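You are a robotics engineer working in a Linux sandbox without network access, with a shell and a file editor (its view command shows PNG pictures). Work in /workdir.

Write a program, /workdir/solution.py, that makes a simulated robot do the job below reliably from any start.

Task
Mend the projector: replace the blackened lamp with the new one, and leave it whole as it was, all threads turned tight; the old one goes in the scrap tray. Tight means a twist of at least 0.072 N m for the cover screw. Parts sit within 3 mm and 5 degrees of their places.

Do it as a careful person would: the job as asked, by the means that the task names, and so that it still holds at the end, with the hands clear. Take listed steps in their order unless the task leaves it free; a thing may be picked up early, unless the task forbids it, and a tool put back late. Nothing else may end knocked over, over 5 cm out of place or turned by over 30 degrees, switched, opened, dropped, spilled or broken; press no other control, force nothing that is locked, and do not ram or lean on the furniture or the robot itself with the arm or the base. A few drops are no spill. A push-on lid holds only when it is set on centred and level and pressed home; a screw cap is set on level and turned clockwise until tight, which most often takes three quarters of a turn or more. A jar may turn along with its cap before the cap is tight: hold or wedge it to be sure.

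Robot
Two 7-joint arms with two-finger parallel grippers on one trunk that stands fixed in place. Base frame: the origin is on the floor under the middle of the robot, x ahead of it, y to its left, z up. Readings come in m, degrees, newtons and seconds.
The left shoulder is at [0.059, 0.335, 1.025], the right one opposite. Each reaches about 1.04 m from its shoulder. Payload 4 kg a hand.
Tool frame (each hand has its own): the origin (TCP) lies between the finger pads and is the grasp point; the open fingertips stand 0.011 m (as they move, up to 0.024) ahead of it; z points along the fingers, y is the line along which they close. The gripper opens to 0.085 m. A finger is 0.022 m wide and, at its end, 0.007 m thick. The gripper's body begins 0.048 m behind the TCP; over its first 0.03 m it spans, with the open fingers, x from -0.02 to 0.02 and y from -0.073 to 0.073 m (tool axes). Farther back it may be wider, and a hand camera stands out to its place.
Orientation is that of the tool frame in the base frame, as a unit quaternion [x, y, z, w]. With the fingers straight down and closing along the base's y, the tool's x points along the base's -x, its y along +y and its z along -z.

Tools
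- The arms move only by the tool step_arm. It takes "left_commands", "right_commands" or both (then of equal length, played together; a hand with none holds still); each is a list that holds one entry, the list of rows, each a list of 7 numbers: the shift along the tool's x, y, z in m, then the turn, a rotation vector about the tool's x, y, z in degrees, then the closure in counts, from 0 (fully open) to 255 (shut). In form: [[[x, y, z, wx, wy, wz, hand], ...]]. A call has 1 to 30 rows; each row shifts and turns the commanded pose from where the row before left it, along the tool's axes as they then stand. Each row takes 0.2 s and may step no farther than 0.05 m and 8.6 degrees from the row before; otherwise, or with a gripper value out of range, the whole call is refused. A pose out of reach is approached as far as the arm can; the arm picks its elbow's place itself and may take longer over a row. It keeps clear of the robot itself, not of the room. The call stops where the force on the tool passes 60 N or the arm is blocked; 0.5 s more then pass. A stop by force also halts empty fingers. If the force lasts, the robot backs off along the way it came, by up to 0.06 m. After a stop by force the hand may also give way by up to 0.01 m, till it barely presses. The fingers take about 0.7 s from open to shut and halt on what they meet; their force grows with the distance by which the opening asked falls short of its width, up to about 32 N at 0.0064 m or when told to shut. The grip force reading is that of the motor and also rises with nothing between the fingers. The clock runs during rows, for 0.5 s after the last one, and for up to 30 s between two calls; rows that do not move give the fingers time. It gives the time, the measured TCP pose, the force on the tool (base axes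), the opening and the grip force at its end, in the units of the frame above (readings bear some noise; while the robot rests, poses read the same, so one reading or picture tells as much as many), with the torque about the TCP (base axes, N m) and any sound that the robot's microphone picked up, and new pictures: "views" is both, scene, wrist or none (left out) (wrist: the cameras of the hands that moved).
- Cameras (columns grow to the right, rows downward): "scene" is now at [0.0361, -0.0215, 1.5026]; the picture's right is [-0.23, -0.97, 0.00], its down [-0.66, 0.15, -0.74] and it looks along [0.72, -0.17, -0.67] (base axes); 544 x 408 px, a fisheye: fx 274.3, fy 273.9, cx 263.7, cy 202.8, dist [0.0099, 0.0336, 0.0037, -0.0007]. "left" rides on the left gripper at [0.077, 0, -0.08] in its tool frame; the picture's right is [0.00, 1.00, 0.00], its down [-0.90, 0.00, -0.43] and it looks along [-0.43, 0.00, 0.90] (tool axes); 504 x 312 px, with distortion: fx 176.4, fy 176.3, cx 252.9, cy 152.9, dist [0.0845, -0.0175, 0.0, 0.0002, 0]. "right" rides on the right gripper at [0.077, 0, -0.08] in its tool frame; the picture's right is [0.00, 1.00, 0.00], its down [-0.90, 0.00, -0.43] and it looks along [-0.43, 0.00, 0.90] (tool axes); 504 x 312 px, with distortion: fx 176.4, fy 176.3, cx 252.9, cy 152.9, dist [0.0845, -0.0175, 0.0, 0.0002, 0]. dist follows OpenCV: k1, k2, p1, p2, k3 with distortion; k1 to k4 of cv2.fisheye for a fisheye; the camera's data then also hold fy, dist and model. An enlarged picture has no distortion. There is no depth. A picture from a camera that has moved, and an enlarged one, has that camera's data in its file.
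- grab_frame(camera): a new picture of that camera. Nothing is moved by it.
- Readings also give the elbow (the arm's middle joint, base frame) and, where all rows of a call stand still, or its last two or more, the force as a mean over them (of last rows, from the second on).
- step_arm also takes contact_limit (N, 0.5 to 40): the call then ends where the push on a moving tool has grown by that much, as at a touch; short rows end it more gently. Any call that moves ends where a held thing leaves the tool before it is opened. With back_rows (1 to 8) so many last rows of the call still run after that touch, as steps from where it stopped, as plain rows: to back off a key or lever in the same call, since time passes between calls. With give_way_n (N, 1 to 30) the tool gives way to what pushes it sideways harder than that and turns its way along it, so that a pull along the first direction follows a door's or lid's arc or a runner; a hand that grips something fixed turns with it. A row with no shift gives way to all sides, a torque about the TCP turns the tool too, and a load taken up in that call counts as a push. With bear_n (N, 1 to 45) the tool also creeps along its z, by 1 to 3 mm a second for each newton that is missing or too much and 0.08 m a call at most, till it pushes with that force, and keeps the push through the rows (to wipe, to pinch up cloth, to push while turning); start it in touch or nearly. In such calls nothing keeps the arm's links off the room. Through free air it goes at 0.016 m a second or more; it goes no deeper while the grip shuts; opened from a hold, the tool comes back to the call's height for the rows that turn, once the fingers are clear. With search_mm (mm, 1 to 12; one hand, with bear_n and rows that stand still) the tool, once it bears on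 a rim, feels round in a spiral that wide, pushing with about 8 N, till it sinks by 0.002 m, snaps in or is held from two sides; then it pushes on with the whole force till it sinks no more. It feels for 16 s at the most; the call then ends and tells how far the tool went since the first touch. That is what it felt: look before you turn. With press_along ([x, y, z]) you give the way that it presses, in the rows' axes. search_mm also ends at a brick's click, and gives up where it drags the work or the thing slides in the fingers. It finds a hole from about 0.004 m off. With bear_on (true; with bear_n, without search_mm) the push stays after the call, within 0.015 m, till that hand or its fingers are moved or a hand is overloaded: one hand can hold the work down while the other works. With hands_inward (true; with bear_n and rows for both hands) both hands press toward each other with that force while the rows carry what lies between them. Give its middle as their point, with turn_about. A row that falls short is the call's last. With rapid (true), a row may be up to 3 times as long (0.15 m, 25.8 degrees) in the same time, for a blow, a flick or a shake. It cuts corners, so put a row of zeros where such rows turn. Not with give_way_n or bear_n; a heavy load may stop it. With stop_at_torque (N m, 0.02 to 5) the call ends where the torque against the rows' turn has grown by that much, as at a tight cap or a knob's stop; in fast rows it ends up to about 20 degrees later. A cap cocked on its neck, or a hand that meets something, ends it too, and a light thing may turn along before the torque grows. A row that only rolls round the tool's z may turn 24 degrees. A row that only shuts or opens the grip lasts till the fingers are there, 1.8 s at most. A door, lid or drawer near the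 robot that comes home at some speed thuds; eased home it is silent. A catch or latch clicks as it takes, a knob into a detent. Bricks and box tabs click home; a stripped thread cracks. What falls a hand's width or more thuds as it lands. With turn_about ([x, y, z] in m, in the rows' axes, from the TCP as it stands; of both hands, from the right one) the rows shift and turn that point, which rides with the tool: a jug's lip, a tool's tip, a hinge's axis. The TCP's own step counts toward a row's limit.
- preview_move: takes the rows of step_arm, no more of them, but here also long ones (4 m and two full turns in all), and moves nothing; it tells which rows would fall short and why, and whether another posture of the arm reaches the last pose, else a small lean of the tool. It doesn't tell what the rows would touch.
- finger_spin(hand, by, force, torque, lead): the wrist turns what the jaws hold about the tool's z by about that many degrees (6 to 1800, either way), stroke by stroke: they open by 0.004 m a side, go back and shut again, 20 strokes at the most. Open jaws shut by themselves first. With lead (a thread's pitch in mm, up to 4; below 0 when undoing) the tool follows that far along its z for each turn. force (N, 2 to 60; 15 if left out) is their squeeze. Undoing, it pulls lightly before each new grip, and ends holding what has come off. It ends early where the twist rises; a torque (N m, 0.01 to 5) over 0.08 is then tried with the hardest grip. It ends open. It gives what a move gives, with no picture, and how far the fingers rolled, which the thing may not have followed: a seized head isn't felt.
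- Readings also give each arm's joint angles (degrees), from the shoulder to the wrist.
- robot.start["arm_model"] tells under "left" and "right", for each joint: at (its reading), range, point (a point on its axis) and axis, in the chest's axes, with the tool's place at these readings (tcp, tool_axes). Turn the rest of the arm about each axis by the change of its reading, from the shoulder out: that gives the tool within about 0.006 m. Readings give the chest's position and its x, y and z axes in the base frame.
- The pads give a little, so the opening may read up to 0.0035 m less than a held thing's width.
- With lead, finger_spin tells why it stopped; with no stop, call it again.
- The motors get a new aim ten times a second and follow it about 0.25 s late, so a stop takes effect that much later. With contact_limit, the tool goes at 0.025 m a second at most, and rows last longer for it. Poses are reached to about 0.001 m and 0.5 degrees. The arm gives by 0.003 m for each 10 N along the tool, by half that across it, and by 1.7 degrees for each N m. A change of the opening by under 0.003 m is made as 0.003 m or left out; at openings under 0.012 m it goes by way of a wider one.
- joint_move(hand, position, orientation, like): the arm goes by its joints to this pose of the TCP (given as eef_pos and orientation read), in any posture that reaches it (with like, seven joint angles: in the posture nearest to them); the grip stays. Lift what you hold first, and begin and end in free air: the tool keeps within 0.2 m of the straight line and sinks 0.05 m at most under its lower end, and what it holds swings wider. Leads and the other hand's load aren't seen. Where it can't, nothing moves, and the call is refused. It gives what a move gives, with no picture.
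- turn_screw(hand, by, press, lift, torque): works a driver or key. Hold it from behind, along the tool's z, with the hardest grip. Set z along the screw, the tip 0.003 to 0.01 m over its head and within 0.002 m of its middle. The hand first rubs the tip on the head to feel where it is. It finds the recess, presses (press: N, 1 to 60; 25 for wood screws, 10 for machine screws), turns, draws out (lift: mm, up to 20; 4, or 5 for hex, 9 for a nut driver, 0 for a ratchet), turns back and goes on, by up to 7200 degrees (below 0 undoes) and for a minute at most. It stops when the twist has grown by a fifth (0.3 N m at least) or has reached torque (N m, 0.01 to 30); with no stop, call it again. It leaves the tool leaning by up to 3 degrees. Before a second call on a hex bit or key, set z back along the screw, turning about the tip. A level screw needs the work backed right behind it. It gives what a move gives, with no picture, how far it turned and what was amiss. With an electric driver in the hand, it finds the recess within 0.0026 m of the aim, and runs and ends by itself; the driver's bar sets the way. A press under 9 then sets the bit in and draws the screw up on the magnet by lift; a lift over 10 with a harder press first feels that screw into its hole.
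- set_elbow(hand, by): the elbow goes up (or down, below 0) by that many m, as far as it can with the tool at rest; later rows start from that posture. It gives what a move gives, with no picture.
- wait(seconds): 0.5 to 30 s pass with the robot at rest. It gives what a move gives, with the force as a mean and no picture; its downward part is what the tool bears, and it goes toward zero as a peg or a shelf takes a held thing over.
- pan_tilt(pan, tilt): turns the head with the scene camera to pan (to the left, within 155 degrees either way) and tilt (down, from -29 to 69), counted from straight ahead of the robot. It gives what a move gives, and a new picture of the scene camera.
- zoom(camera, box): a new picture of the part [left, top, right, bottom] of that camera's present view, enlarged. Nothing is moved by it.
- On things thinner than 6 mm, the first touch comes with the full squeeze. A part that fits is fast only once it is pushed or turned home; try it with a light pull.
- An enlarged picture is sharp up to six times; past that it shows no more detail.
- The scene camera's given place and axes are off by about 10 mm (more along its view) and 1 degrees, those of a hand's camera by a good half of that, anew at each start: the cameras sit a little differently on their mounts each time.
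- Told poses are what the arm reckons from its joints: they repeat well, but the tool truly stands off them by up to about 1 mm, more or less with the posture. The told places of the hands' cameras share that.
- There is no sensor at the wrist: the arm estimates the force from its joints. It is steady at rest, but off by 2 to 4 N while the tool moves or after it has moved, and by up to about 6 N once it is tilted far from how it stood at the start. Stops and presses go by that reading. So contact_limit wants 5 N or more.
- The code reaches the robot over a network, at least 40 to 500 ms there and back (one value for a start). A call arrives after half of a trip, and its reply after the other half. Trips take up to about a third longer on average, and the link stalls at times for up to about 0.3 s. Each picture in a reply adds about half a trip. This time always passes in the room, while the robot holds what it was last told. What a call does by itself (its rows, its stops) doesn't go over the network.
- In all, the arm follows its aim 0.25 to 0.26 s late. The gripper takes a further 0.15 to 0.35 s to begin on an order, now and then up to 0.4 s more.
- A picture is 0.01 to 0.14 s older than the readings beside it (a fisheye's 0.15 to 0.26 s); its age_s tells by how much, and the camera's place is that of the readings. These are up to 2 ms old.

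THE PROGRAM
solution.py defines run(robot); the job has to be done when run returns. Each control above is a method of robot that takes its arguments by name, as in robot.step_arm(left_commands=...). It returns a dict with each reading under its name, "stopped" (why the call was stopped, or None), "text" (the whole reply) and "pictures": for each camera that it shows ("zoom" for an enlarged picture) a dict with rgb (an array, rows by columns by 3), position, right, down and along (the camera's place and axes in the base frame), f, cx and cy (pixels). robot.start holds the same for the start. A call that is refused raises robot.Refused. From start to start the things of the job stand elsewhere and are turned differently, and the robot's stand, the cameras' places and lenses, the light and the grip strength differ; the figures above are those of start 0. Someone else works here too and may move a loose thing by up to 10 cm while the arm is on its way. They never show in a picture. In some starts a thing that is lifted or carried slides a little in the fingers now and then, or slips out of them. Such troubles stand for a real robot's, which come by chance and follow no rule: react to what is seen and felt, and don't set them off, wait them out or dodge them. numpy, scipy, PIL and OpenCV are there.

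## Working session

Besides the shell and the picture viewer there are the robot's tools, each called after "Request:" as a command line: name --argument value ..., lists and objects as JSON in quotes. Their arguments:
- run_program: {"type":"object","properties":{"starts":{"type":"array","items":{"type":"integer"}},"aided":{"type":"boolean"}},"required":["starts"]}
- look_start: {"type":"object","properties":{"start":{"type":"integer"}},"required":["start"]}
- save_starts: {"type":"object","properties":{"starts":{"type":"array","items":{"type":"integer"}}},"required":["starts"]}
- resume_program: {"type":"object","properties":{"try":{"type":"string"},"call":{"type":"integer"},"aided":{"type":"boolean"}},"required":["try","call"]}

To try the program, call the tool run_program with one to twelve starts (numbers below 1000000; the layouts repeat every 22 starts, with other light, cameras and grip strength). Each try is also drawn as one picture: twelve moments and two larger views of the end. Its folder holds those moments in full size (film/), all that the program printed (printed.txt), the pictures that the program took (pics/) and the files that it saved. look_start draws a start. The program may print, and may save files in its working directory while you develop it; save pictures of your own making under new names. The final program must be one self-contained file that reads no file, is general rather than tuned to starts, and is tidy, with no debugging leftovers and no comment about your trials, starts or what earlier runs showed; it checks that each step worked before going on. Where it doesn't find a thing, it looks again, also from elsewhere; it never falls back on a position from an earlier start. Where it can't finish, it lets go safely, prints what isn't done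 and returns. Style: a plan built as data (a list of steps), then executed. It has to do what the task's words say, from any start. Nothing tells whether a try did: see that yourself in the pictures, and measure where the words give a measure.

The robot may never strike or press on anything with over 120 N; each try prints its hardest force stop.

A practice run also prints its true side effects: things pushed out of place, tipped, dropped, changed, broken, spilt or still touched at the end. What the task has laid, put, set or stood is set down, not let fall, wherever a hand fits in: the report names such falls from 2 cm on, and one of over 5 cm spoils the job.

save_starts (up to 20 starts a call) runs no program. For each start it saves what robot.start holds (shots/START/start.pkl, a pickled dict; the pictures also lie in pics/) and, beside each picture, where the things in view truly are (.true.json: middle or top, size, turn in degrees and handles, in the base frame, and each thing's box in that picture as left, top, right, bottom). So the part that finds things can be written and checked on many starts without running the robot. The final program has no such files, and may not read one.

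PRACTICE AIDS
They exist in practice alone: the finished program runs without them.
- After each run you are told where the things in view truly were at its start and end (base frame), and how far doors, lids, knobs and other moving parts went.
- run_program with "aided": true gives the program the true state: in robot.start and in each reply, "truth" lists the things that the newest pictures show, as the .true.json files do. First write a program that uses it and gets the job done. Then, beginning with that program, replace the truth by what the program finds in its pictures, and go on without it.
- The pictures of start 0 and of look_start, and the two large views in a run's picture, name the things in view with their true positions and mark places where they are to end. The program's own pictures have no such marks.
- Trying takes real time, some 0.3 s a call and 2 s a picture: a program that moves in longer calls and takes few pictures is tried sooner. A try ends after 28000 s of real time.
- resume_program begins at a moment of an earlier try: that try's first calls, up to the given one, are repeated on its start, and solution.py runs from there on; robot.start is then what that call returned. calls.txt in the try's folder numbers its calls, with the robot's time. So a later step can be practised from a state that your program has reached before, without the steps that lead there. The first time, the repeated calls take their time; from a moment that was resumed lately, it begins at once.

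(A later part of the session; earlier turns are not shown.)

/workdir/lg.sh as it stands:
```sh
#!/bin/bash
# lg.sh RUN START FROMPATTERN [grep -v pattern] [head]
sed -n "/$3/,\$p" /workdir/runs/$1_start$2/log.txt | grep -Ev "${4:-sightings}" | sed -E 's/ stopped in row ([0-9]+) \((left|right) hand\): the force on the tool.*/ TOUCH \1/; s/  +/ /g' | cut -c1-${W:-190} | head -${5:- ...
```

Request:
run_program --starts '[1,2,3,4,6,7,8,9,10,11,13,16]' --aided true

```text
start 1: the program ran to its end; ended at 3344 s after 2006 calls; force stops 0; side effects: none; picture: runs/072_start1/film.png
truly, at the start (base frame, m): projector middle [0.535, 0.442, 0.81], turned -62.0 degrees; lamp middle [0.819, 0.433, 0.776], turned -78.0 degrees; lamp cover middle [0.562, 0.389, 0.843], turned -62.0 degrees; cover screw middle [0.532, 0.414, 0.882], turned -62.0 degrees; scrap tray top [0.437, 0.664, 0.744], turned -56.0 degrees; scrap tray middle [0.437, 0.664, 0.752], turned -56.0 degrees; stubby screwdriver middle [0.755, 0.325, 0.764], turned -50.0 degrees
truly, at the end (base frame, m): projector middle [0.534, 0.442, 0.81], turned -63.0 degrees; lamp middle [0.562, 0.389, 0.835], turned -125.0 degrees; lamp cover middle [0.563, 0.389, 0.843], turned -63.0 degrees; cover screw middle [0.592, 0.364, 0.882], turned -33.0 degrees; cover screw middle [0.532, 0.414, 0.882], turned 152.0 degrees; blackened lamp middle [0.437, 0.664, 0.772], turned 124.0 degrees; scrap tray top [0.437, 0.664, 0.744], turned -56.0 degrees; stubby screwdriver middle [0.751, 0.323, 0.764], turned -52.0 degrees; scrap tray middle [0.437, 0.664, 0.752], turned -56.0 degrees; projector board middle [0.789, 0.274, 0.75], turned -50.0 degrees
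Could not put the second screw back and run it in: the screw does not go down.
Not done: put the second screw back and run it in; tighten the cover screws; put the screwdriver back; slide t

start 2: the program ran to its end; ended at 1806 s after 1017 calls; force stops 0; side effects: none; picture: runs/072_start2/film.png
truly, at the start (base frame, m): projector middle [0.596, 0.149, 0.81], turned -76.0 degrees; lamp middle [0.843, -0.049, 0.752], turned -90.0 degrees; lamp cover middle [0.611, 0.091, 0.843], turned -76.0 degrees; cover screw middle [0.587, 0.123, 0.882], turned -76.0 degrees; scrap tray top [0.671, 0.38, 0.744], turned -122.0 degrees; scrap tray middle [0.671, 0.38, 0.752], turned -122.0 degrees
truly, at the end (base frame, m): projector middle [0.583, 0.127, 0.81], turned -77.0 degrees; lamp cover middle [0.596, 0.068, 0.843], turned -77.0 degrees; cover screw middle [0.573, 0.1, 0.882], turned 173.0 degrees; blackened lamp middle [0.672, 0.38, 0.772], turned -116.0 degrees; scrap tray top [0.671, 0.38, 0.744], turned -122.0 degrees; scrap tray middle [0.671, 0.38, 0.752], turned -122.0 degrees; projector board middle [0.651, -0.169, 0.75], turned -89.0 degrees
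The projector is mended.

start 3: the program ran to its end; ended at 1761 s after 1040 calls; force stops 0; side effects: none; picture: runs/072_start3/film.png
truly, at the start (base frame, m): projector middle [0.655, 0.04, 0.81], turned -117.0 degrees; lamp middle [0.842, -0.182, 0.776], turned -92.0 degrees; lamp cover middle [0.628, -0.013, 0.843], turned -117.0 degrees; scrap tray top [0.715, 0.288, 0.744], turned -92.0 degrees
truly, at the end (base frame, m): projector middle [0.65, 0.033, 0.81], turned -118.0 degrees; lamp cover middle [0.622, -0.019, 0.843], turned -118.0 degrees; blackened lamp middle [0.715, 0.288, 0.772], turned -93.0 degrees; scrap tray top [0.715, 0.288, 0.744], turned -92.0 degrees; scrap tray middle [0.715, 0.288, 0.752], turned -92.0 degrees; projector board middle [0.723, -0.263, 0.75], turned -92.0 degrees; stubby screwdriver middle [0.731, -0.202, 0.764], turned -93.0 degrees
The projector is mended.

start 4: the program ran to its end; ended at 1785 s after 1004 calls; force stops 0; side effects: none; picture: runs/072_start4/film.png
truly, at the start (base frame, m): projector middle [0.641, 0.046, 0.81], turned -86.0 degrees; lamp middle [0.822, -0.138, 0.776], turned -8.0 degrees; lamp cover middle [0.645, -0.013, 0.843], turned -86.0 degrees; scrap tray top [0.769, 0.275, 0.744], turned -98.0 degrees; stubby screwdriver middle [0.723, -0.2, 0.764], turned -84.0 degrees
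truly, at the end (base frame, m): projector middle [0.641, 0.046, 0.81], turned -86.0 degrees; lamp cover middle [0.645, -0.014, 0.843], turned -85.0 degrees; blackened lamp middle [0.769, 0.275, 0.772], turned -53.0 degrees; scrap tray top [0.769, 0.275, 0.744], turned -98.0 degrees; projector board middle [0.727, -0.262, 0.75], turned -84.0 degrees; stubby screwdriver middle [0.727, -0.198, 0.764], turned -85.0 degrees; scrap tray middle [0.769, 0.275, 0.752], turned -98.0 degrees
The projector is mended.

start 6: the program ran to its end; ended at 170 s after 126 calls; force stops 0; side effects: none; picture: runs/072_start6/film.png
truly, at the start (base frame, m): projector middle [0.696, 0.137, 0.81], turned -116.0 degrees; lamp middle [0.73, -0.056, 0.776], turned 50.0 degrees; lamp cover middle [0.67, 0.084, 0.843], turned -116.0 degrees; scrap tray top [0.724, 0.367, 0.744], turned -107.0 degrees; stubby screwdriver middle [0.682, -0.105, 0.764], turned -87.0 degrees; projector board middle [0.68, -0.166, 0.75], turned -87.0 degrees
truly, at the end (base frame, m): projector middle [0.614, 0.093, 0.81], turned -117.0 degrees; lamp middle [0.73, -0.056, 0.776], turned 50.0 degrees; lamp cover middle [0.587, 0.04, 0.843], turned -117.0 degrees; cover screw middle [0.584, 0.001, 0.882], turned -117.0 degrees; scrap tray top [0.724, 0.367, 0.744], turned -107.0 degrees; scrap tray middle [0.724, 0.367, 0.752], turned -107.0 degrees; projector board middle [0.68, -0.166, 0.75], turned -87.0 degrees
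Could not break the cover screws loose: the slots of the screw cannot be made out.
Not done: break the cover screws loose; lay the screwdriver down; undo the first screw; stand the first screw

start 7: the program ran to its end; ended at 1947 s after 951 calls; force stops 0; side effects: none; picture: runs/072_start7/film.png
truly, at the start (base frame, m): projector middle [0.618, 0.043, 0.81], turned -69.0 degrees; lamp middle [0.799, -0.164, 0.776], turned 41.0 degrees; lamp cover middle [0.64, -0.013, 0.843], turned -69.0 degrees; scrap tray top [0.684, 0.3, 0.744], turned -85.0 degrees; stubby screwdriver middle [0.684, -0.193, 0.764], turned -86.0 degrees
truly, at the end (base frame, m): projector middle [0.618, 0.042, 0.81], turned -69.0 degrees; lamp middle [0.639, -0.013, 0.835], turned 138.0 degrees; lamp cover middle [0.639, -0.013, 0.843], turned -68.0 degrees; blackened lamp middle [0.684, 0.287, 0.772], turned 51.0 degrees; scrap tray top [0.684, 0.3, 0.744], turned -85.0 degrees; scrap tray middle [0.684, 0.3, 0.752], turned -85.0 degrees; projector board middle [0.683, -0.253, 0.75], turned -86.0 degrees; stubby screwdriver middle [0.686, -0.191, 0.765], turned -88.0 degrees
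The projector is mended.

start 8: the program ran to its end; ended at 2064 s after 1175 calls; force stops 0; side effects: none; picture: runs/072_start8/film.png
truly, at the start (base frame, m): projector middle [0.574, 0.062, 0.81], turned -78.0 degrees; lamp middle [0.712, -0.168, 0.776], turned 93.0 degrees; lamp cover middle [0.586, 0.004, 0.843], turned -78.0 degrees; scrap tray top [0.669, 0.295, 0.744], turned -106.0 degrees; stubby screwdriver middle [0.649, -0.183, 0.764], turned -84.0 degrees; projector board middle [0.65, -0.243, 0.75], turned -84.0 degrees
truly, at the end (base frame, m): projector middle [0.573, 0.062, 0.81], turned -78.0 degrees; lamp middle [0.585, 0.004, 0.835], turned 148.0 degrees; lamp cover middle [0.585, 0.004, 0.843], turned -78.0 degrees; blackened lamp middle [0.669, 0.295, 0.772], turned -114.0 degrees; scrap tray top [0.669, 0.295, 0.744], turned -106.0 degrees; scrap tray middle [0.669, 0.295, 0.752], turned -106.0 degrees; projector board middle [0.65, -0.239, 0.75], turned -84.0 degrees; stubby screwdriver middle [0.653, -0.185, 0.765], turned -85.0 degrees
The projector is mended.

start 9: the program ran to its end; ended at 1748 s after 1006 calls; force stops 0; side effects: none; picture: runs/072_start9/film.png
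truly, at the start (base frame, m): projector middle [0.6, 0.134, 0.81], turned -107.0 degrees; lamp middle [0.808, -0.055, 0.768], turned 116.0 degrees; lamp cover middle [0.583, 0.077, 0.843], turned -107.0 degrees; cover screw middle [0.587, 0.038, 0.882], turned -107.0 degrees; cover screw middle [0.579, 0.116, 0.882], turned -107.0 degrees; scrap tray top [0.689, 0.415, 0.744], turned -80.0 degrees; stubby screwdriver middle [0.67, -0.095, 0.764], turned -90.0 degrees; projector board middle [0.665, -0.155, 0.75], turned -90.0 degrees; scrap tray middle [0.689, 0.415, 0.752], turned -80.0 degrees
truly, at the end (base frame, m): projector middle [0.579, 0.127, 0.81], turned -108.0 degrees; lamp middle [0.561, 0.07, 0.835], turned -169.0 degrees; lamp cover middle [0.56, 0.07, 0.843], turned -108.0 degrees; cover screw middle [0.564, 0.031, 0.882], turned -50.0 degrees; cover screw middle [0.557, 0.109, 0.882], turned 92.0 degrees; blackened lamp middle [0.688, 0.416, 0.772], turned 100.0 degrees; scrap tray top [0.689, 0.415, 0.744], turned -80.0 degrees; scrap tray middle [0.689, 0.415, 0.752], turned -80.0 degrees; projector board middle [0.665, -0.155, 0.75], turned -90.0 degrees
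The projector is mended.

start 10: the program ran to its end; ended at 1412 s after 784 calls; force stops 0; side effects: none; picture: runs/072_start10/film.png
truly, at the start (base frame, m): projector middle [0.523, 0.428, 0.81], turned -45.0 degrees; lamp middle [0.841, 0.478, 0.752], turned 145.0 degrees; lamp cover middle [0.565, 0.386, 0.843], turned -45.0 degrees; cover screw middle [0.601, 0.371, 0.882], turned -45.0 degrees; cover screw middle [0.529, 0.401, 0.882], turned -45.0 degrees; scrap tray top [0.48, 0.657, 0.744], turned -41.0 degrees; scrap tray middle [0.48, 0.657, 0.752], turned -41.0 degrees
truly, at the end (base frame, m): projector middle [0.523, 0.428, 0.81], turned -45.0 degrees; lamp middle [0.565, 0.385, 0.835], turned 90.0 degrees; lamp cover middle [0.565, 0.385, 0.843], turned -45.0 degrees; cover screw middle [1.048, 0.129, 0.745], turned 26.0 degrees; blackened lamp middle [0.48, 0.657, 0.772], turned 139.0 degrees; scrap tray top [0.48, 0.657, 0.744], turned -41.0 degrees; scrap tray middle [0.48, 0.657, 0.752], turned -41.0 degrees; stubby screwdriver middle [0.759, 0.321, 0.765], turned -37.0 degrees
Could not put the first screw back and run it in: no hand can take the screw to its place.
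Not done: put the first screw back and run it in; put the second screw back and run it in; tighten the cover s

start 11: the program ran to its end; ended at 1674 s after 1000 calls; force stops 0; side effects: none; picture: runs/072_start11/film.png
truly, at the start (base frame, m): projector middle [0.678, 0.087, 0.81], turned -100.0 degrees; lamp middle [0.764, -0.151, 0.776], turned 42.0 degrees; lamp cover middle [0.668, 0.029, 0.843], turned -100.0 degrees; cover screw middle [0.677, -0.009, 0.882], turned -100.0 degrees; cover screw middle [0.659, 0.067, 0.882], turned -100.0 degrees; scrap tray top [0.688, 0.319, 0.744], turned -112.0 degrees; scrap tray middle [0.688, 0.319, 0.752], turned -112.0 degrees
truly, at the end (base frame, m): projector middle [0.663, 0.08, 0.81], turned -97.0 degrees; lamp middle [0.656, 0.022, 0.835], turned 110.0 degrees; lamp cover middle [0.656, 0.022, 0.843], turned -97.0 degrees; cover screw middle [0.666, -0.016, 0.882], turned 56.0 degrees; cover screw middle [0.646, 0.059, 0.882], turned -56.0 degrees; blackened lamp middle [0.688, 0.319, 0.772], turned -104.0 degrees; scrap tray top [0.688, 0.319, 0.744], turned -112.0 degrees; scrap tray middle [0.688, 0.319, 0.752], turned -112.0 degrees; projector board middle [0.67, -0.204, 0.75], turned -92.0 degrees; stubby screwdriver middle [0.68, -0.143, 0.764], turned -94.0 degrees
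The projector is mended.

start 13: the program ran to its end; ended at 1983 s after 1087 calls; force stops 0; side effects: none; picture: runs/072_start13/film.png
truly, at the start (base frame, m): projector middle [0.701, 0.141, 0.81], turned -77.0 degrees; lamp middle [0.594, -0.044, 0.776], turned 70.0 degrees; lamp cover middle [0.714, 0.083, 0.843], turned -77.0 degrees; scrap tray top [0.724, 0.377, 0.744], turned -110.0 degrees; stubby screwdriver middle [0.655, -0.092, 0.764], turned -89.0 degrees; projector board middle [0.651, -0.152, 0.75], turned -89.0 degrees
truly, at the end (base frame, m): projector middle [0.687, 0.137, 0.81], turned -76.0 degrees; lamp middle [0.702, 0.079, 0.835], turned 101.0 degrees; lamp cover middle [0.702, 0.08, 0.843], turned -76.0 degrees; cover screw middle [0.725, 0.048, 0.882], turned -175.0 degrees; cover screw middle [0.678, 0.111, 0.882], turned 58.0 degrees; blackened lamp middle [0.724, 0.377, 0.772], turned -110.0 degrees; scrap tray top [0.724, 0.377, 0.744], turned -110.0 degrees; scrap tray middle [0.724, 0.377, 0.752], turned -110.0 degrees; projector board middle [0.651, -0.152, 0.75], turned -89.0 degrees
The projector is mended.

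start 16: the program ran to its end; ended at 1672 s after 985 calls; force stops 0; side effects: none; picture: runs/072_start16/film.png
truly, at the start (base frame, m): projector middle [0.552, 0.443, 0.81], turned -31.0 degrees; lamp middle [0.675, 0.317, 0.776], turned -106.0 degrees; lamp cover middle [0.603, 0.412, 0.843], turned -31.0 degrees; cover screw middle [0.642, 0.407, 0.882], turned -31.0 degrees; cover screw middle [0.564, 0.418, 0.882], turned -31.0 degrees; scrap tray top [0.431, 0.69, 0.744], turned -32.0 degrees; scrap tray middle [0.431, 0.69, 0.752], turned -32.0 degrees
truly, at the end (base frame, m): projector middle [0.552, 0.443, 0.81], turned -31.0 degrees; lamp middle [0.604, 0.413, 0.835], turned -92.0 degrees; lamp cover middle [0.603, 0.412, 0.843], turned -30.0 degrees; cover screw middle [0.565, 0.418, 0.882], turned 96.0 degrees; blackened lamp middle [0.43, 0.691, 0.772], turned 147.0 degrees; scrap tray top [0.431, 0.69, 0.744], turned -32.0 degrees; stubby screwdriver middle [0.766, 0.331, 0.764], turned -48.0 degrees; scrap tray middle [0.431, 0.69, 0.752], turned -32.0 degrees
The projector is mended.
```

```bash
cd /workdir; for s in 1 2 3 4 6 7 8 9 10 11 13 16; do echo "== $s"; grep -E "TROUBLE|END|CRASH|DRIVEN" runs/072_start$s/log.txt | cut -c1-170; done
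```

```text
== 1
  139 c87   DRIVEN 0 0
  144 c92   DRIVEN 1 0
  168 c106 TROUBLE the screwdriver slipped out of the fingers ['drive_screws', 'ready_driver', 'take_driver', 'take', 'move', 'pl', 'play', 'read']
  178 c114   DRIVEN 0 1
  183 c119   DRIVEN 1 0
  270 c176   DRIVEN 0 37
  303 c198   DRIVEN 1 40
 1263 c743 TROUBLE the cover screw slipped out of the fingers ['run_screw_in', 'move_screw', 'insert_screw', 'td', 'touch_down', 'feel_to', 'pl', 'play', 'read']
 1756 c1017 TROUBLE the screw does not go down ['run_screw_in']
 2115 c1256 TROUBLE the screw does not go down ['run_screw_in']
 2517 c1502 TROUBLE the screw does not go down ['run_screw_in']
 2916 c1751 TROUBLE the screw does not go down ['run_screw_in']
 3336 c2003 TROUBLE the screw does not go down ['run_screw_in']
 3344 c2006 END real 3039 rss 275
== 2
  259 c161   DRIVEN 0 0
  264 c166   DRIVEN 1 0
  349 c217   DRIVEN 0 38
  385 c239   DRIVEN 1 36
 1597 c898   DRIVEN 0 0
 1602 c903   DRIVEN 1 0
 1697 c958   DRIVEN 0 -41
 1735 c982   DRIVEN 1 -40
 1806 c1017 END real 1858 rss 302
== 3
  128 c94   DRIVEN 0 0
  133 c99   DRIVEN 1 0
  218 c152   DRIVEN 0 38
  253 c176   DRIVEN 1 37
  915 c548 TROUBLE the heat shield slipped out of the fingers ['fit_part', 'carry', 'put', 'ap', 'approach', 'go', 'travel', 'move', 'pl', 'play', 'read']
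 1546 c914   DRIVEN 0 0
 1551 c919   DRIVEN 1 0
 1648 c975   DRIVEN 0 -39
 1690 c1004   DRIVEN 1 -40
 1761 c1040 END real 1805 rss 297
== 4
  110 c76   DRIVEN 0 0
  114 c81   DRIVEN 1 0
  201 c131   DRIVEN 0 41
  236 c152   DRIVEN 1 39
 1260 c703 TROUBLE the fingers did not get the screw ['run_screw_in', 'move_screw', 'take_screw']
 1524 c848   DRIVEN 0 0
 1529 c853   DRIVEN 1 0
 1564 c870 TROUBLE the screwdriver slipped out of the fingers ['drive_screws', 'ready_driver', 'swivel_driver', 'go', 'travel', 'move', 'pl', 'play', 'read']
 1574 c878   DRIVEN 0 -0
 1579 c883   DRIVEN 1 -0
 1682 c947   DRIVEN 0 -40
 1716 c969   DRIVEN 1 -40
 1785 c1004 END real 1840 rss 301
== 6
  133 c93 TROUBLE the slots of the screw cannot be made out ['drive_screws', 'is_driven', 'slots_of']
  139 c99 TROUBLE the slots of the screw cannot be made out ['drive_screws', 'is_driven', 'slots_of']
  145 c105 TROUBLE the slots of the screw cannot be made out ['drive_screws', 'is_driven', 'slots_of']
  151 c111 TROUBLE the slots of the screw cannot be made out ['drive_screws', 'is_driven', 'slots_of']
  157 c117 TROUBLE the slots of the screw cannot be made out ['drive_screws', 'is_driven', 'slots_of']
  163 c123 TROUBLE the slots of the screw cannot be made out ['drive_screws', 'is_driven', 'slots_of']
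  170 c126 END real 258 rss 302
== 7
  131 c76   DRIVEN 0 0
  138 c81   DRIVEN 1 0
  243 c134   DRIVEN 0 40
  287 c158   DRIVEN 1 40
 1705 c831   DRIVEN 0 0
 1711 c836   DRIVEN 1 0
 1820 c890   DRIVEN 0 -40
 1865 c914   DRIVEN 1 -40
 1947 c951 END real 1894 rss 291
== 8
  113 c76   DRIVEN 0 0
  118 c81   DRIVEN 1 0
  265 c166   DRIVEN 0 36
  299 c190   DRIVEN 1 41
 1833 c1049   DRIVEN 0 0
 1838 c1054   DRIVEN 1 0
 1933 c1107   DRIVEN 0 -40
 1969 c1131   DRIVEN 1 -41
 2012 c1152 TROUBLE no place for the screwdriver ['put_driver_back', 'carry', 'put', 'plan', 'cheapest']
 2064 c1175 END real 2100 rss 297
== 9
  144 c99   DRIVEN 0 0
  149 c104   DRIVEN 1 0
  243 c159   DRIVEN 0 36
  277 c183   DRIVEN 1 38
  901 c517 TROUBLE the new lamp is not in its seat ['fit_part', 'carry', 'put', 'check_seat']
 1545 c888   DRIVEN 0 0
 1550 c893   DRIVEN 1 0
 1642 c945   DRIVEN 0 -41
 1676 c969   DRIVEN 1 -39
 1748 c1006 END real 1820 rss 300
== 10
  294 c168   DRIVEN 0 0
  300 c173   DRIVEN 1 0
  384 c225   DRIVEN 0 36
  419 c249   DRIVEN 1 38
 1139 c658 TROUBLE the cover screw slipped out of the fingers ['run_screw_in', 'move_screw', 'insert_screw', 'ap', 'approach', 'go', 'travel', 'move', 'pl', 'play', 'read
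 1328 c768 TROUBLE no hand can take the screw to its place ['run_screw_in', 'move_screw', 'lay_screw', 'take_screw', 'ap', 'approach', 'p', 'plan', 'cheapest']
 1350 c772 TROUBLE no hand can take the screw to its place ['run_screw_in', 'move_screw', 'lay_screw', 'take_screw', 'ap', 'approach', 'p', 'plan', 'cheapest']
 1371 c776 TROUBLE no hand can take the screw to its place ['run_screw_in', 'move_screw', 'lay_screw', 'take_screw', 'ap', 'approach', 'p', 'plan', 'cheapest']
 1391 c780 TROUBLE no hand can take the screw to its place ['run_screw_in', 'move_screw', 'lay_screw', 'take_screw', 'ap', 'approach', 'p', 'plan', 'cheapest']
 1412 c784 TROUBLE no hand can take the screw to its place ['run_screw_in', 'move_screw', 'lay_screw', 'take_screw', 'ap', 'approach', 'p', 'plan', 'cheapest']
 1412 c784 END real 1469 rss 294
== 11
  136 c95   DRIVEN 0 0
  140 c100   DRIVEN 1 0
  226 c155   DRIVEN 0 37
  259 c179   DRIVEN 1 37
 1236 c746 TROUBLE the cover screw slipped out of the fingers ['run_screw_in', 'move_screw', 'insert_screw', 'td', 'touch_down', 'feel_to', 'pl', 'play', 'read']
 1431 c855   DRIVEN 0 0
 1435 c860   DRIVEN 1 0
 1531 c916   DRIVEN 0 -41
 1572 c945   DRIVEN 1 -40
 1674 c1000 END real 1734 rss 293
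== 13
  144 c93   DRIVEN 0 0
  149 c98   DRIVEN 1 0
  309 c188   DRIVEN 0 36
  347 c212   DRIVEN 1 37
 1665 c921   DRIVEN 0 0
 1671 c926   DRIVEN 1 0
 1790 c988   DRIVEN 0 -40
 1837 c1018   DRIVEN 1 -40
 1890 c1042 TROUBLE the screwdriver does not rest on the table ['put_driver_back', 'carry', 'put']
 1976 c1084 TROUBLE the projector does not slide ['slide_projector_back', 'slide_projector']
 1983 c1087 END real 2008 rss 296
== 16
  136 c88   DRIVEN 0 0
  140 c93   DRIVEN 1 0
  221 c144   DRIVEN 0 40
  258 c168   DRIVEN 1 36
 1419 c833   DRIVEN 0 0
 1424 c838   DRIVEN 1 0
 1510 c890   DRIVEN 0 -38
 1543 c911   DRIVEN 1 1
 1575 c932   DRIVEN 1 7
 1611 c953   DRIVEN 1 -36
 1672 c985 END real 1781 rss 288
```

```bash
cd /workdir; W=210 ./lg.sh 072 6 'STEP 2' 'sightings' 50
```

```text
 101 c72 STEP 2 slide the projector within reach real 195
 101 c72 plan projector cost 2.0 left [0.6699 0.0835 0.8686] tilt 0 posture [ 0.678 57.507 0. 76.595 -93.823]
 107 c76 examine left projector v019 score 0.99 [0.6702 0.0845 0.8076] d 0.23 err [0.5 0.8 0.4] yaw -116.2/-116.0 tilt 0.0/0
 131 c90 examine left projector v020 score 0.99 [0.5871 0.041 0.8076] d 0.24 err [-0.2 1.1 0.4] yaw -116.7/-117.0 tilt 0.0/0
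 131 c90 STEP 3 stand the new lamp within reach real 225
 131 c90 STEP 4 break the cover screws loose real 227
 131 c90 plan projector cost 1.0 left [0.6055 0.0536 0.9499] tilt 10 posture [ 0.648 45.172 10.197 76.653 -85.001]
 133 c92 examine left projector v021 score 0.99 [0.5869 0.041 0.8077] d 0.24 err [-0.3 1.1 0.5] yaw -116.7/-117.0 tilt 0.0/0
 133 c93 TROUBLE the slots of the screw cannot be made out ['drive_screws', 'is_driven', 'slots_of']
 137 c95 STEP 4 break the cover screws loose real 231
 137 c95 plan projector cost 0.9 left [0.6053 0.0536 0.95 ] tilt 10 posture [ 0.648 45.142 10.198 76.64 -84.998]
 139 c98 examine left projector v022 score 0.99 [0.587 0.0408 0.8078] d 0.24 err [-0.3 0.9 0.6] yaw -116.7/-117.0 tilt 0.0/0
 139 c99 TROUBLE the slots of the screw cannot be made out ['drive_screws', 'is_driven', 'slots_of']
 143 c101 STEP 4 break the cover screws loose real 238
 143 c101 plan projector cost 0.9 left [0.6054 0.0534 0.9502] tilt 10 posture [ 0.648 45.152 10.195 76.68 -84.971]
 145 c104 examine left projector v023 score 0.98 [0.5871 0.0408 0.8079] d 0.23 err [-0.2 1. 0.7] yaw -116.7/-117.0 tilt 0.0/0
 145 c105 TROUBLE the slots of the screw cannot be made out ['drive_screws', 'is_driven', 'slots_of']
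 149 c107 STEP 4 break the cover screws loose real 243
 149 c107 plan projector cost 0.9 left [0.6055 0.0535 0.9503] tilt 10 posture [ 0.648 45.173 10.194 76.717 -84.977]
 151 c110 examine left projector v024 score 0.99 [0.5872 0.0407 0.8079] d 0.23 err [-0. 0.9 0.7] yaw -116.7/-117.0 tilt 0.0/0
 151 c111 TROUBLE the slots of the screw cannot be made out ['drive_screws', 'is_driven', 'slots_of']
 155 c113 STEP 4 break the cover screws loose real 248
 155 c113 plan projector cost 0.9 left [0.6057 0.0534 0.9503] tilt 10 posture [ 0.648 45.196 10.193 76.733 -84.971]
 157 c116 examine left projector v025 score 0.98 [0.5868 0.0406 0.8079] d 0.23 err [-0.4 0.8 0.7] yaw -116.7/-117.0 tilt 0.0/0
 157 c117 TROUBLE the slots of the screw cannot be made out ['drive_screws', 'is_driven', 'slots_of']
 161 c119 STEP 4 break the cover screws loose real 252
 161 c119 plan projector cost 0.9 left [0.6052 0.0533 0.9502] tilt 10 posture [ 0.648 45.141 10.195 76.67 -84.954]
 163 c122 examine left projector v026 score 0.99 [0.5869 0.0407 0.8078] d 0.23 err [-0.4 0.8 0.6] yaw -116.7/-117.0 tilt 0.0/0
 163 c123 TROUBLE the slots of the screw cannot be made out ['drive_screws', 'is_driven', 'slots_of']
 163 c123 Could not break the cover screws loose: the slots of the screw cannot be made out.
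 170 c126 Not done: break the cover screws loose; lay the screwdriver down; undo the first screw; stand the first screw in its peg; undo the second screw; stand the second screw in its peg; take the cover off; 
 170 c126 END real 258 rss 302
```

```bash
cd /workdir; W=230 ./lg.sh 072 1 'STEP 17' 'sightings|plan |examine' 70
```

```text
 1222 c715 STEP 17 put the second screw back and run it in real 1275
 1230 c720 head v119 score 0.88 off [-0.8 -0.2 0. ] true [([-0.0, 0.7, 0.6], 77.0, 0)]
 1241 c727 left 26 {'contact_limit': 6} [0.9114, 0.2549, 0.791] F [0.7, -0.5, 0.5] T 0.07 w 0.0 g 25.2 j [0, 74, -25, 36, 36, 44, -20] TOUCH 15
 1248 c732 pinched w 0.0088 g 32.0 left [0.9107 0.2549 0.7999] tilt 30 posture [ 0.703 71.942 4.868 44.266 9.189]
 1255 c737 mouth v121 score 0.90 off [ 0.1 -0.6 0. ] true []
 1263 c743 left 19 {'contact_limit': 6} [0.5347, 0.4097, 0.9167] F [1.4, -0.8, 2.4] T -0.17 w 0.0 g 22.1 j [6, 41, 1, 79, 24, 79, -132] TOUCH 6
 1263 c743 TROUBLE the cover screw slipped out of the fingers ['run_screw_in', 'move_screw', 'insert_screw', 'td', 'touch_down', 'feel_to', 'pl', 'play', 'read']
 1269 c747 STEP 17 put the second screw back and run it in real 1310
 1272 c751 head v123 score 0.97 off [ 0.3 -1. 0. ] true [([-0.8, 1.1, 0.3], 172.0, 0)]
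 1286 c758 left 26 {'contact_limit': 6} [0.5482, 0.4008, 0.908] F [1.6, 0.6, 1.1] T 0.17 w 0.0 g 22.4 j [-26, 36, -29, 88, 19, 62, -17] TOUCH 17
 1378 c793 left 26 {'contact_limit': 6} [0.5326, 0.4146, 0.9119] F [2.6, -0.3, 1.2] T 0.14 w 0.0 g 22.0 j [-23, 33, -20, 90, 12, 60, -10] TOUCH 12
 1381 c796 spin 1 -1 7 height -0.1 hold False
 1386 c801 head v126 score 0.97 off [-0. -1.1 0. ] true [([-0.2, 0.9, -2.7], 174.0, 0)]
 1386 c803 slots 1 v128 score 0.94 bearing 84.5 off [ 0.2 -1.2] true [84.0] [(174.0, 0, 0.887, [-0.1, -0.3])]
 1400 c810 left 26 {'contact_limit': 6} [0.5474, 0.4017, 0.9078] F [1.7, -1.0, 1.6] T 0.15 w 0.0 g 22.3 j [-20, 34, -18, 88, 12, 60, -11] TOUCH 17
 1418 c821 left 10 {} [0.5345, 0.4177, 0.9131] F [1.8, -1.2, -1.0] T -0.03 w 0.0 g 25.5 j [-50, 59, -84, 90, 59, 84, 44] stopped in row 10 (left hand): the held thing left the tool; the comma 
 1433 c828 left 26 {'contact_limit': 6} [0.5323, 0.4148, 0.9119] F [1.9, -2.5, 1.0] T 0.12 w 0.0 g 26.1 j [-23, 32, -19, 91, 12, 59, -9] TOUCH 14
 1437 c831 spin 1 -1 1 height 0.1 hold False
 1445 c835 left 26 {'contact_limit': 6} [0.5482, 0.4012, 0.9079] F [1.8, -1.9, 1.3] T 0.19 w 0.0 g 22.4 j [-20, 34, -19, 88, 12, 60, -11] TOUCH 18
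 1500 c861 left 26 {'contact_limit': 6} [0.5316, 0.4142, 0.912] F [-0.4, -0.8, -0.8] T 0.08 w 0.0 g 21.5 j [-24, 32, -21, 91, 13, 59, -10] TOUCH 14
 1504 c864 spin 1 -1 3 height 0.1 hold True
 1508 c869 head v132 score 0.97 off [ 0.1 -1.3 0. ] true [([-0.3, 1.0, -2.7], 164.0, 0)]
 1508 c871 slots 1 v134 score 0.93 bearing 74.5 off [ 0.2 -1.3] true [74.0] [(164.0, 0, 0.887, [-0.1, -0.3])]
 1522 c878 left 26 {'contact_limit': 6} [0.5478, 0.4012, 0.9079] F [0.3, -1.8, 1.9] T 0.07 w 0.0 g 21.9 j [-21, 34, -20, 88, 12, 60, -12] TOUCH 17
 1539 c888 left 10 {} [0.5333, 0.4165, 0.9126] F [1.4, -2.4, 1.2] T 0.01 w 0.0 g 25.5 j [-49, 55, -78, 90, 55, 80, 36] stopped in row 10 (left hand): the held thing left the tool; the comma 
 1554 c895 left 26 {'contact_limit': 6} [0.5321, 0.4146, 0.9119] F [2.3, 0.1, 2.1] T 0.11 w 0.0 g 22.1 j [-20, 31, -15, 91, 9, 58, -7] TOUCH 12
 1558 c898 spin 1 -1 1 height 0.0 hold False
 1566 c902 left 26 {'contact_limit': 6} [0.5482, 0.4014, 0.908] F [2.4, -1.0, 1.7] T 0.1 w 0.0 g 21.9 j [-18, 33, -14, 88, 9, 59, -9] TOUCH 18
 1600 c920 left 26 {'contact_limit': 6} [0.5314, 0.4144, 0.912] F [0.7, -0.6, 1.7] T 0.13 w 0.0 g 22.0 j [-21, 32, -16, 91, 10, 59, -8] TOUCH 13
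 1604 c923 spin 1 -1 3 height 0.0 hold False
 1609 c928 head v138 score 0.97 off [ 0.2 -1.2 0. ] true [([-0.2, 0.9, -2.7], 164.0, 0)]
 1609 c930 slots 1 v140 score 0.93 bearing 73.4 off [ 0.1 -1.2] true [74.0] [(164.0, 0, 0.887, [-0.2, -0.3])]
 1622 c937 left 26 {'contact_limit': 6} [0.5483, 0.4008, 0.908] F [0.3, -1.2, 2.0] T 0.21 w 0.0 g 22.0 j [-18, 33, -15, 89, 10, 59, -9] TOUCH 17
 1638 c946 left 10 {} [0.5343, 0.4168, 0.9128] F [2.3, 0.0, -1.1] T 0.03 w 0.0 g 25.2 j [-49, 57, -81, 90, 58, 82, 44] stopped in row 10 (left hand): the held thing left the tool; the comma 
 1652 c953 left 26 {'contact_limit': 6} [0.5316, 0.414, 0.912] F [0.7, -0.2, 2.8] T 0.18 w 0.0 g 22.5 j [-21, 32, -16, 91, 9, 59, -8] TOUCH 14
 1656 c956 spin 1 -1 1 height 0.0 hold False
 1663 c960 left 26 {'contact_limit': 6} [0.5485, 0.4004, 0.908] F [0.8, -0.5, 0.6] T 0.17 w 0.0 g 21.7 j [-18, 34, -16, 88, 10, 59, -9] TOUCH 18
 1691 c975 left 12 {} [0.5321, 0.4139, 0.9115] F [0.4, -0.7, -0.6] T 0.09 w 0.0 g 22.0 j [21, 37, 51, 93, -31, 65, -67] stopped in row 2 (left hand): the held thing left the tool; the comman 
 1702 c982 left 26 {'contact_limit': 6} [0.5313, 0.4144, 0.9119] F [0.5, -1.3, 2.2] T 0.05 w 0.0 g 21.9 j [-26, 33, -24, 91, 15, 60, -12] TOUCH 12
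 1706 c985 spin 1 -1 3 height -0.1 hold False
 1711 c990 head v144 score 0.95 off [ 0. -1.3 0. ] true [([-0.2, 1.1, -2.7], 163.0, 0)]
 1711 c992 slots 1 v146 score 0.94 bearing 72.9 off [ 0.1 -1.2] true [73.0] [(163.0, 0, 0.887, [-0.1, -0.2])]
 1724 c999 left 26 {'contact_limit': 6} [0.5477, 0.4006, 0.9079] F [1.0, -0.7, 1.2] T 0.01 w 0.0 g 22.2 j [-23, 35, -24, 88, 15, 60, -14] TOUCH 17
 1738 c1007 left 10 {} [0.5336, 0.4162, 0.9122] F [0.6, -1.4, 2.3] T -0.05 w 0.0 g 25.7 j [-50, 60, -84, 90, 60, 85, 37] stopped in row 10 (left hand): the held thing left the tool; the comma 
 1752 c1014 left 26 {'contact_limit': 6} [0.5321, 0.4145, 0.9118] F [1.4, -1.0, 2.0] T 0.11 w 0.0 g 21.9 j [-24, 33, -22, 91, 13, 60, -11] TOUCH 13
 1756 c1017 spin 1 -1 1 height -0.1 hold False
 1756 c1017 TROUBLE the screw does not go down ['run_screw_in']
 1759 c1019 STEP 17 put the second screw back and run it in real 1721
 1769 c1025 left 26 {'contact_limit': 6} [0.5481, 0.4004, 0.9078] F [1.0, -0.1, 0.0] T 0.12 w 0.0 g 21.7 j [-21, 34, -20, 88, 13, 60, -12] TOUCH 17
 1784 c1036 left 12 {} [0.5334, 0.4162, 0.9115] F [1.5, -0.5, 0.3] T 0.06 w 0.0 g 21.4 j [20, 38, 50, 92, -31, 66, -62] stopped in row 3 (left hand): the held thing left the tool; the comman 
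 1795 c1043 left 26 {'contact_limit': 6} [0.5313, 0.4145, 0.9118] F [0.0, -1.9, 2.0] T 0.18 w 0.0 g 21.8 j [-23, 32, -20, 91, 12, 59, -10] TOUCH 14
 1799 c1046 spin 1 -1 7 height 0.0 hold False
 1804 c1051 head v150 score 0.96 off [ 0. -1.4 0. ] true [([-0.2, 1.1, -2.7], 163.0, 0)]
 1804 c1053 slots 1 v152 score 0.94 bearing 72.9 off [ 0.1 -1.2] true [73.0] [(163.0, 0, 0.887, [-0.1, -0.2])]
 1818 c1060 left 26 {'contact_limit': 6} [0.5484, 0.4012, 0.9079] F [1.8, -3.4, 2.2] T 0.16 w 0.0 g 21.9 j [-20, 34, -18, 88, 12, 60, -11] TOUCH 18
 1849 c1078 left 26 {'contact_limit': 6} [0.5319, 0.4146, 0.912] F [0.1, -0.2, 0.1] T 0.18 w 0.0 g 22.0 j [-23, 32, -19, 91, 11, 59, -9] TOUCH 14
 1853 c1081 spin 1 -1 1 height 0.1 hold False
 1861 c1085 left 26 {'contact_limit': 6} [0.5481, 0.4009, 0.908] F [1.1, -1.5, 2.7] T 0.1 w 0.0 g 21.7 j [-20, 34, -18, 88, 12, 60, -11] TOUCH 16
 1876 c1096 left 12 {} [0.5337, 0.4143, 0.9116] F [1.0, 0.0, 0.5] T 0.08 w 0.0 g 25.4 j [17, 35, 44, 93, -27, 63, -55] stopped in row 3 (left hand): the held thing left the tool; the comman 
 1887 c1103 left 26 {'contact_limit': 6} [0.5313, 0.4144, 0.9119] F [1.6, -1.7, 0.4] T 0.17 w 0.0 g 21.3 j [-22, 32, -18, 91, 11, 59, -9] TOUCH 13
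 1891 c1106 spin 1 -1 3 height -0.1 hold False
 1896 c1111 head v156 score 0.97 off [-0. -1.2 0. ] true [([-0.2, 1.0, -2.7], 161.0, 0)]
 1896 c1113 slots 1 v158 score 0.93 bearing 70.5 off [ 0.1 -1.2] true [71.0] [(161.0, 0, 0.887, [-0.1, -0.2])]
 1910 c1120 left 26 {'contact_limit': 6} [0.5479, 0.4006, 0.9079] F [1.2, 0.0, 1.1] T 0.15 w 0.0 g 22.1 j [-19, 34, -17, 88, 11, 60, -10] TOUCH 17
 1935 c1137 left 26 {'contact_limit': 6} [0.532, 0.414, 0.9119] F [0.5, -1.1, 1.9] T 0.14 w 0.0 g 22.4 j [-21, 32, -17, 91, 10, 59, -8] TOUCH 12
 1939 c1140 spin 1 -1 1 height 0.0 hold False
 1946 c1144 left 26 {'contact_limit': 6} [0.5479, 0.4008, 0.9082] F [-0.9, -1.8, 2.3] T 0.21 w 0.0 g 22.1 j [-19, 34, -16, 88, 10, 60, -10] TOUCH 17
 1970 c1158 left 26 {'contact_limit': 6} [0.5307, 0.4144, 0.9119] F [1.2, -0.2, 1.2] T 0.07 w 0.0 g 21.9 j [-21, 32, -17, 91, 10, 58, -8] TOUCH 13
 1974 c1161 spin 1 -1 3 height -0.3 hold False
 1978 c1166 head v162 score 0.97 off [ 0.1 -1.3 0. ] true [([-0.4, 1.2, -2.7], 161.0, 0)]
```

```bash
cd /workdir; W=230 ./lg.sh 072 10 'STEP 16' 'sightings|specks' 60
```

```text
 1109 c637 STEP 16 put the first screw back and run it in real 1192
 1109 c637 plan pair of pegs cost 4.2 left [0.8933 0.321 0.7857] tilt 30 posture [ 0.68 68.493 0.993 36.486 1.821]
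 1116 c641 examine left pair of pegs v110 score 0.71 [0.914 0.3076 0.7594] d 0.18 err [-2.4 -1.7 -0.6] yaw -36.3/-36.0
 1116 c642 head v111 score 0.89 off [1.1 0.5 0. ] true [([1.1, 1.5, 1.3], -169.0, 0)]
 1127 c649 left 26 {'contact_limit': 6} [0.8933, 0.3212, 0.7891] F [0.6, -1.0, -0.6] T 0.05 w 0.0 g 26.2 j [0, 68, -3, 45, 4, 37, -3] TOUCH 10
 1137 c657 pinched w 0.0088 g 31.8 left [0.8934 0.3218 0.7972] tilt 30 posture [ 0.679 67.338 0.704 36.447 1.038]
 1137 c657 plan projector cost 1.2 left [0.6005 0.3719 0.9125] tilt 30 posture [ 0.558 39.968 33.737 65.34 -112.605]
 1139 c658 left 6 {} [0.8935, 0.3212, 0.9603] F [0.6, -0.6, -0.2] T -0.01 w 0.0 g 25.8 j [0, 60, -4, 33, 4, 57, -1] stopped in row 6 (left hand): the held thing left the tool; the comman heard: thud
 1139 c658 TROUBLE the cover screw slipped out of the fingers ['run_screw_in', 'move_screw', 'insert_screw', 'ap', 'approach', 'go', 'travel', 'move', 'pl', 'play', 'read']
 1145 c662 STEP 16 put the first screw back and run it in real 1216
 1145 c662 plan pair of pegs cost 1.3 left [0.8242 0.3206 0.7937] tilt 25 posture [ 0.636 60.033 0.974 34.226 1.981]
 1148 c665 examine left pair of pegs v112 score 0.73 [0.9152 0.3076 0.7594] d 0.16 err [-1.2 -1.7 -0.6] yaw -35.3/-36.0
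 1148 c666 head v113 score 0.40 off [-0.1 0.5 0. ] true []
 1166 c678 examine left cover screw v118 score 0.19 [0.6381 0.4504 0.7436] d 0.15 tilt 68 axis 137 true [([-408.7, 320.3, -2.0], 26.0, 180)]
 1166 c679 examine left cover screw v119 score 0.23 [0.6389 0.4463 0.7436] d 0.15 tilt 68 axis -88 true [([-409.2, 318.9, -2.0], 26.0, 180)]
 1175 c683 examine left cover screw v120 score 0.38 [0.9855 0.3057 0.7509] d 0.16 tilt 180 axis 0 true [([-62.5, 176.7, 7.7], 26.0, 180)]
 1175 c684 examine left cover screw v121 score 0.38 [0.9865 0.3082 0.7516] d 0.15 tilt 68 axis -61 true [([-62.3, 180.6, 6.0], 26.0, 180)]
 1182 c688 examine left cover screw v122 score 0.37 [0.8362 0.1029 0.7516] d 0.15 tilt 68 axis -17 true [([-213.4, -25.6, 6.0], 26.0, 180)]
 1182 c689 examine left cover screw v123 score 0.39 [0.836 0.1029 0.7516] d 0.15 tilt 68 axis -23 true [([-213.4, -25.5, 6.0], 26.0, 180)]
 1191 c693 examine left cover screw v124 score 0.13 [0.6804 0.3645 0.7436] d 0.15 tilt 68 axis -165 true [([-366.0, 235.9, -2.0], 26.0, 180)]
 1191 c694 examine left cover screw v125 score 0.20 [0.6799 0.3621 0.7436] d 0.15 tilt 68 axis 152 true [([-366.6, 232.4, -2.0], 26.0, 180)]
 1199 c698 examine left cover screw v126 score 0.30 [0.9217 0.3021 0.7636] d 0.15 tilt 68 axis 133 true [([-125.2, 171.9, 18.0], 26.0, 180), ([-11.2, 5.9, 4.0], 70.0, 0)]
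 1199 c699 examine left cover screw v127 score 0.24 [0.9234 0.2999 0.7516] d 0.17 tilt 68 axis 148 true [([-123.2, 170.0, 6.0], 26.0, 180), ([-9.2, 4.0, -8.0], 70.0, 0)]
 1208 c703 examine left cover screw v128 score 0.27 [0.6765 0.2731 0.7516] d 0.16 tilt 68 axis -48 true [([-372.6, 145.3, 6.0], 26.0, 180)]
 1208 c704 examine left cover screw v129 score 0.23 [0.6767 0.2736 0.7516] d 0.16 tilt 68 axis -42 true [([-372.5, 145.7, 6.0], 26.0, 180)]
 1217 c708 examine left cover screw v130 score 0.14 [0.6923 0.4291 0.7436] d 0.15 tilt 68 axis -135 true [([-354.5, 301.3, -2.0], 26.0, 180)]
 1217 c709 examine left cover screw v131 score 0.16 [0.689 0.4326 0.7436] d 0.15 tilt 68 axis -45 true [([-360.1, 304.7, -2.0], 26.0, 180)]
 1224 c713 examine left cover screw v132 score 0.39 [0.8007 0.4464 0.7436] d 0.15 tilt 68 axis -130 true [([-246.2, 318.7, -2.0], 26.0, 180)]
 1224 c714 examine left cover screw v133 score 0.33 [0.8009 0.445 0.7436] d 0.15 tilt 68 axis -105 true [([-246.7, 317.6, -2.0], 26.0, 180)]
 1240 c726 examine left cover screw v138 score 0.58 [0.9718 0.7113 0.7464] d 0.16 tilt 0 axis 0 true [([-76.2, 582.3, -0.3], 26.0, 180)]
 1240 c727 examine left cover screw v139 score 0.53 [0.9722 0.7119 0.7464] d 0.16 tilt 0 axis 0 true [([-75.8, 582.9, -0.3], 26.0, 180)]
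 1249 c731 examine left cover screw v140 score 0.22 [0.8813 0.632 0.7436] d 0.15 tilt 68 axis 105 true [([-166.3, 501.4, -2.0], 26.0, 180)]
 1249 c732 examine left cover screw v141 score 0.15 [0.8793 0.6325 0.7436] d 0.15 tilt 68 axis 30 true [([-170.1, 502.7, -2.0], 26.0, 180)]
 1257 c736 examine left cover screw v142 score 0.17 [0.6781 0.4772 0.7436] d 0.15 tilt 68 axis -164 true [([-368.3, 348.6, -2.0], 26.0, 180)]
 1257 c737 examine left cover screw v143 score 0.17 [0.6813 0.4807 0.7436] d 0.15 tilt 68 axis 105 true [([-366.3, 350.1, -2.0], 26.0, 180)]
 1265 c741 examine left cover screw v144 score 0.14 [0.708 0.5842 0.7436] d 0.15 tilt 68 axis 44 true [([-341.2, 454.1, -2.0], 26.0, 180)]
 1265 c742 examine left cover screw v145 score 0.16 [0.7102 0.5864 0.7429] d 0.16 tilt 180 axis 0 true [([-337.8, 457.4, -0.3], 26.0, 180)]
 1273 c746 examine left cover screw v146 score 0.29 [0.6168 0.4219 0.7436] d 0.15 tilt 68 axis 26 true [([-432.7, 292.2, -2.0], 26.0, 180)]
 1273 c747 examine left cover screw v147 score 0.26 [0.6168 0.4231 0.7436] d 0.15 tilt 68 axis 47 true [([-432.3, 292.9, -2.0], 26.0, 180)]
 1282 c751 examine left cover screw v148 score 0.15 [0.6789 0.6242 0.7436] d 0.15 tilt 68 axis -150 true [([-367.7, 496.0, -2.0], 26.0, 180)]
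 1282 c752 examine left cover screw v149 score 0.14 [0.6793 0.6234 0.7429] d 0.15 tilt 180 axis 0 true [([-368.7, 494.4, -0.3], 26.0, 180)]
 1290 c756 examine left cover screw v150 score 0.39 [0.8081 0.3124 0.7516] d 0.15 tilt 68 axis -125 true [([-239.0, 184.8, 6.0], 26.0, 180)]
 1290 c757 examine left cover screw v151 score 0.32 [0.8074 0.3134 0.7516] d 0.15 tilt 68 axis -136 true [([-239.4, 185.5, 6.0], 26.0, 180)]
 1298 c761 examine left cover screw v152 score 0.18 [0.7337 0.6187 0.7436] d 0.15 tilt 68 axis -60 true [([-315.1, 491.1, -2.0], 26.0, 180)]
 1298 c762 examine left cover screw v153 score 0.21 [0.7328 0.6251 0.7436] d 0.15 tilt 68 axis 33 true [([-316.6, 495.3, -2.0], 26.0, 180)]
 1308 c766 spots v154 96 [(0.69, 0.63), (0.49, 0.88), (0.45, 0.88), (0.66, 0.66), (0.29, 0.69), (0.53, 0.85), (0.43, 0.84), (0.65, 0.7)]
 1328 c768 spots v155 96 [(0.69, 0.63), (0.49, 0.88), (0.66, 0.66), (0.45, 0.87), (0.66, 0.7), (0.29, 0.69), (0.53, 0.85), (0.56, 0.82)]
 1328 c768 TROUBLE no hand can take the screw to its place ['run_screw_in', 'move_screw', 'lay_screw', 'take_screw', 'ap', 'approach', 'p', 'plan', 'cheapest']
 1328 c768 STEP 16 put the first screw back and run it in real 1353
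 1330 c770 spots v156 96 [(0.69, 0.63), (0.49, 0.88), (0.45, 0.88), (0.66, 0.66), (0.29, 0.69), (0.53, 0.85), (0.43, 0.84), (0.65, 0.7)]
 1350 c772 spots v157 96 [(0.69, 0.63), (0.49, 0.88), (0.66, 0.66), (0.45, 0.87), (0.66, 0.7), (0.29, 0.69), (0.53, 0.85), (0.56, 0.82)]
 1350 c772 TROUBLE no hand can take the screw to its place ['run_screw_in', 'move_screw', 'lay_screw', 'take_screw', 'ap', 'approach', 'p', 'plan', 'cheapest']
 1350 c772 STEP 16 put the first screw back and run it in real 1382
 1351 c774 spots v158 96 [(0.69, 0.63), (0.49, 0.88), (0.45, 0.88), (0.66, 0.66), (0.29, 0.69), (0.66, 0.7), (0.53, 0.85), (0.56, 0.82)]
 1371 c776 spots v159 96 [(0.69, 0.63), (0.49, 0.88), (0.66, 0.66), (0.45, 0.87), (0.29, 0.69), (0.66, 0.7), (0.53, 0.85), (0.56, 0.82)]
 1371 c776 TROUBLE no hand can take the screw to its place ['run_screw_in', 'move_screw', 'lay_screw', 'take_screw', 'ap', 'approach', 'p', 'plan', 'cheapest']
 1371 c776 STEP 16 put the first screw back and run it in real 1411
 1373 c778 spots v160 96 [(0.69, 0.63), (0.49, 0.88), (0.45, 0.88), (0.66, 0.66), (0.29, 0.69), (0.66, 0.7), (0.53, 0.85), (0.56, 0.82)]
 1391 c780 spots v161 96 [(0.69, 0.63), (0.49, 0.88), (0.45, 0.88), (0.66, 0.66), (0.29, 0.69), (0.66, 0.7), (0.53, 0.85), (0.56, 0.82)]
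 1391 c780 TROUBLE no hand can take the screw to its place ['run_screw_in', 'move_screw', 'lay_screw', 'take_screw', 'ap', 'approach', 'p', 'plan', 'cheapest']
```

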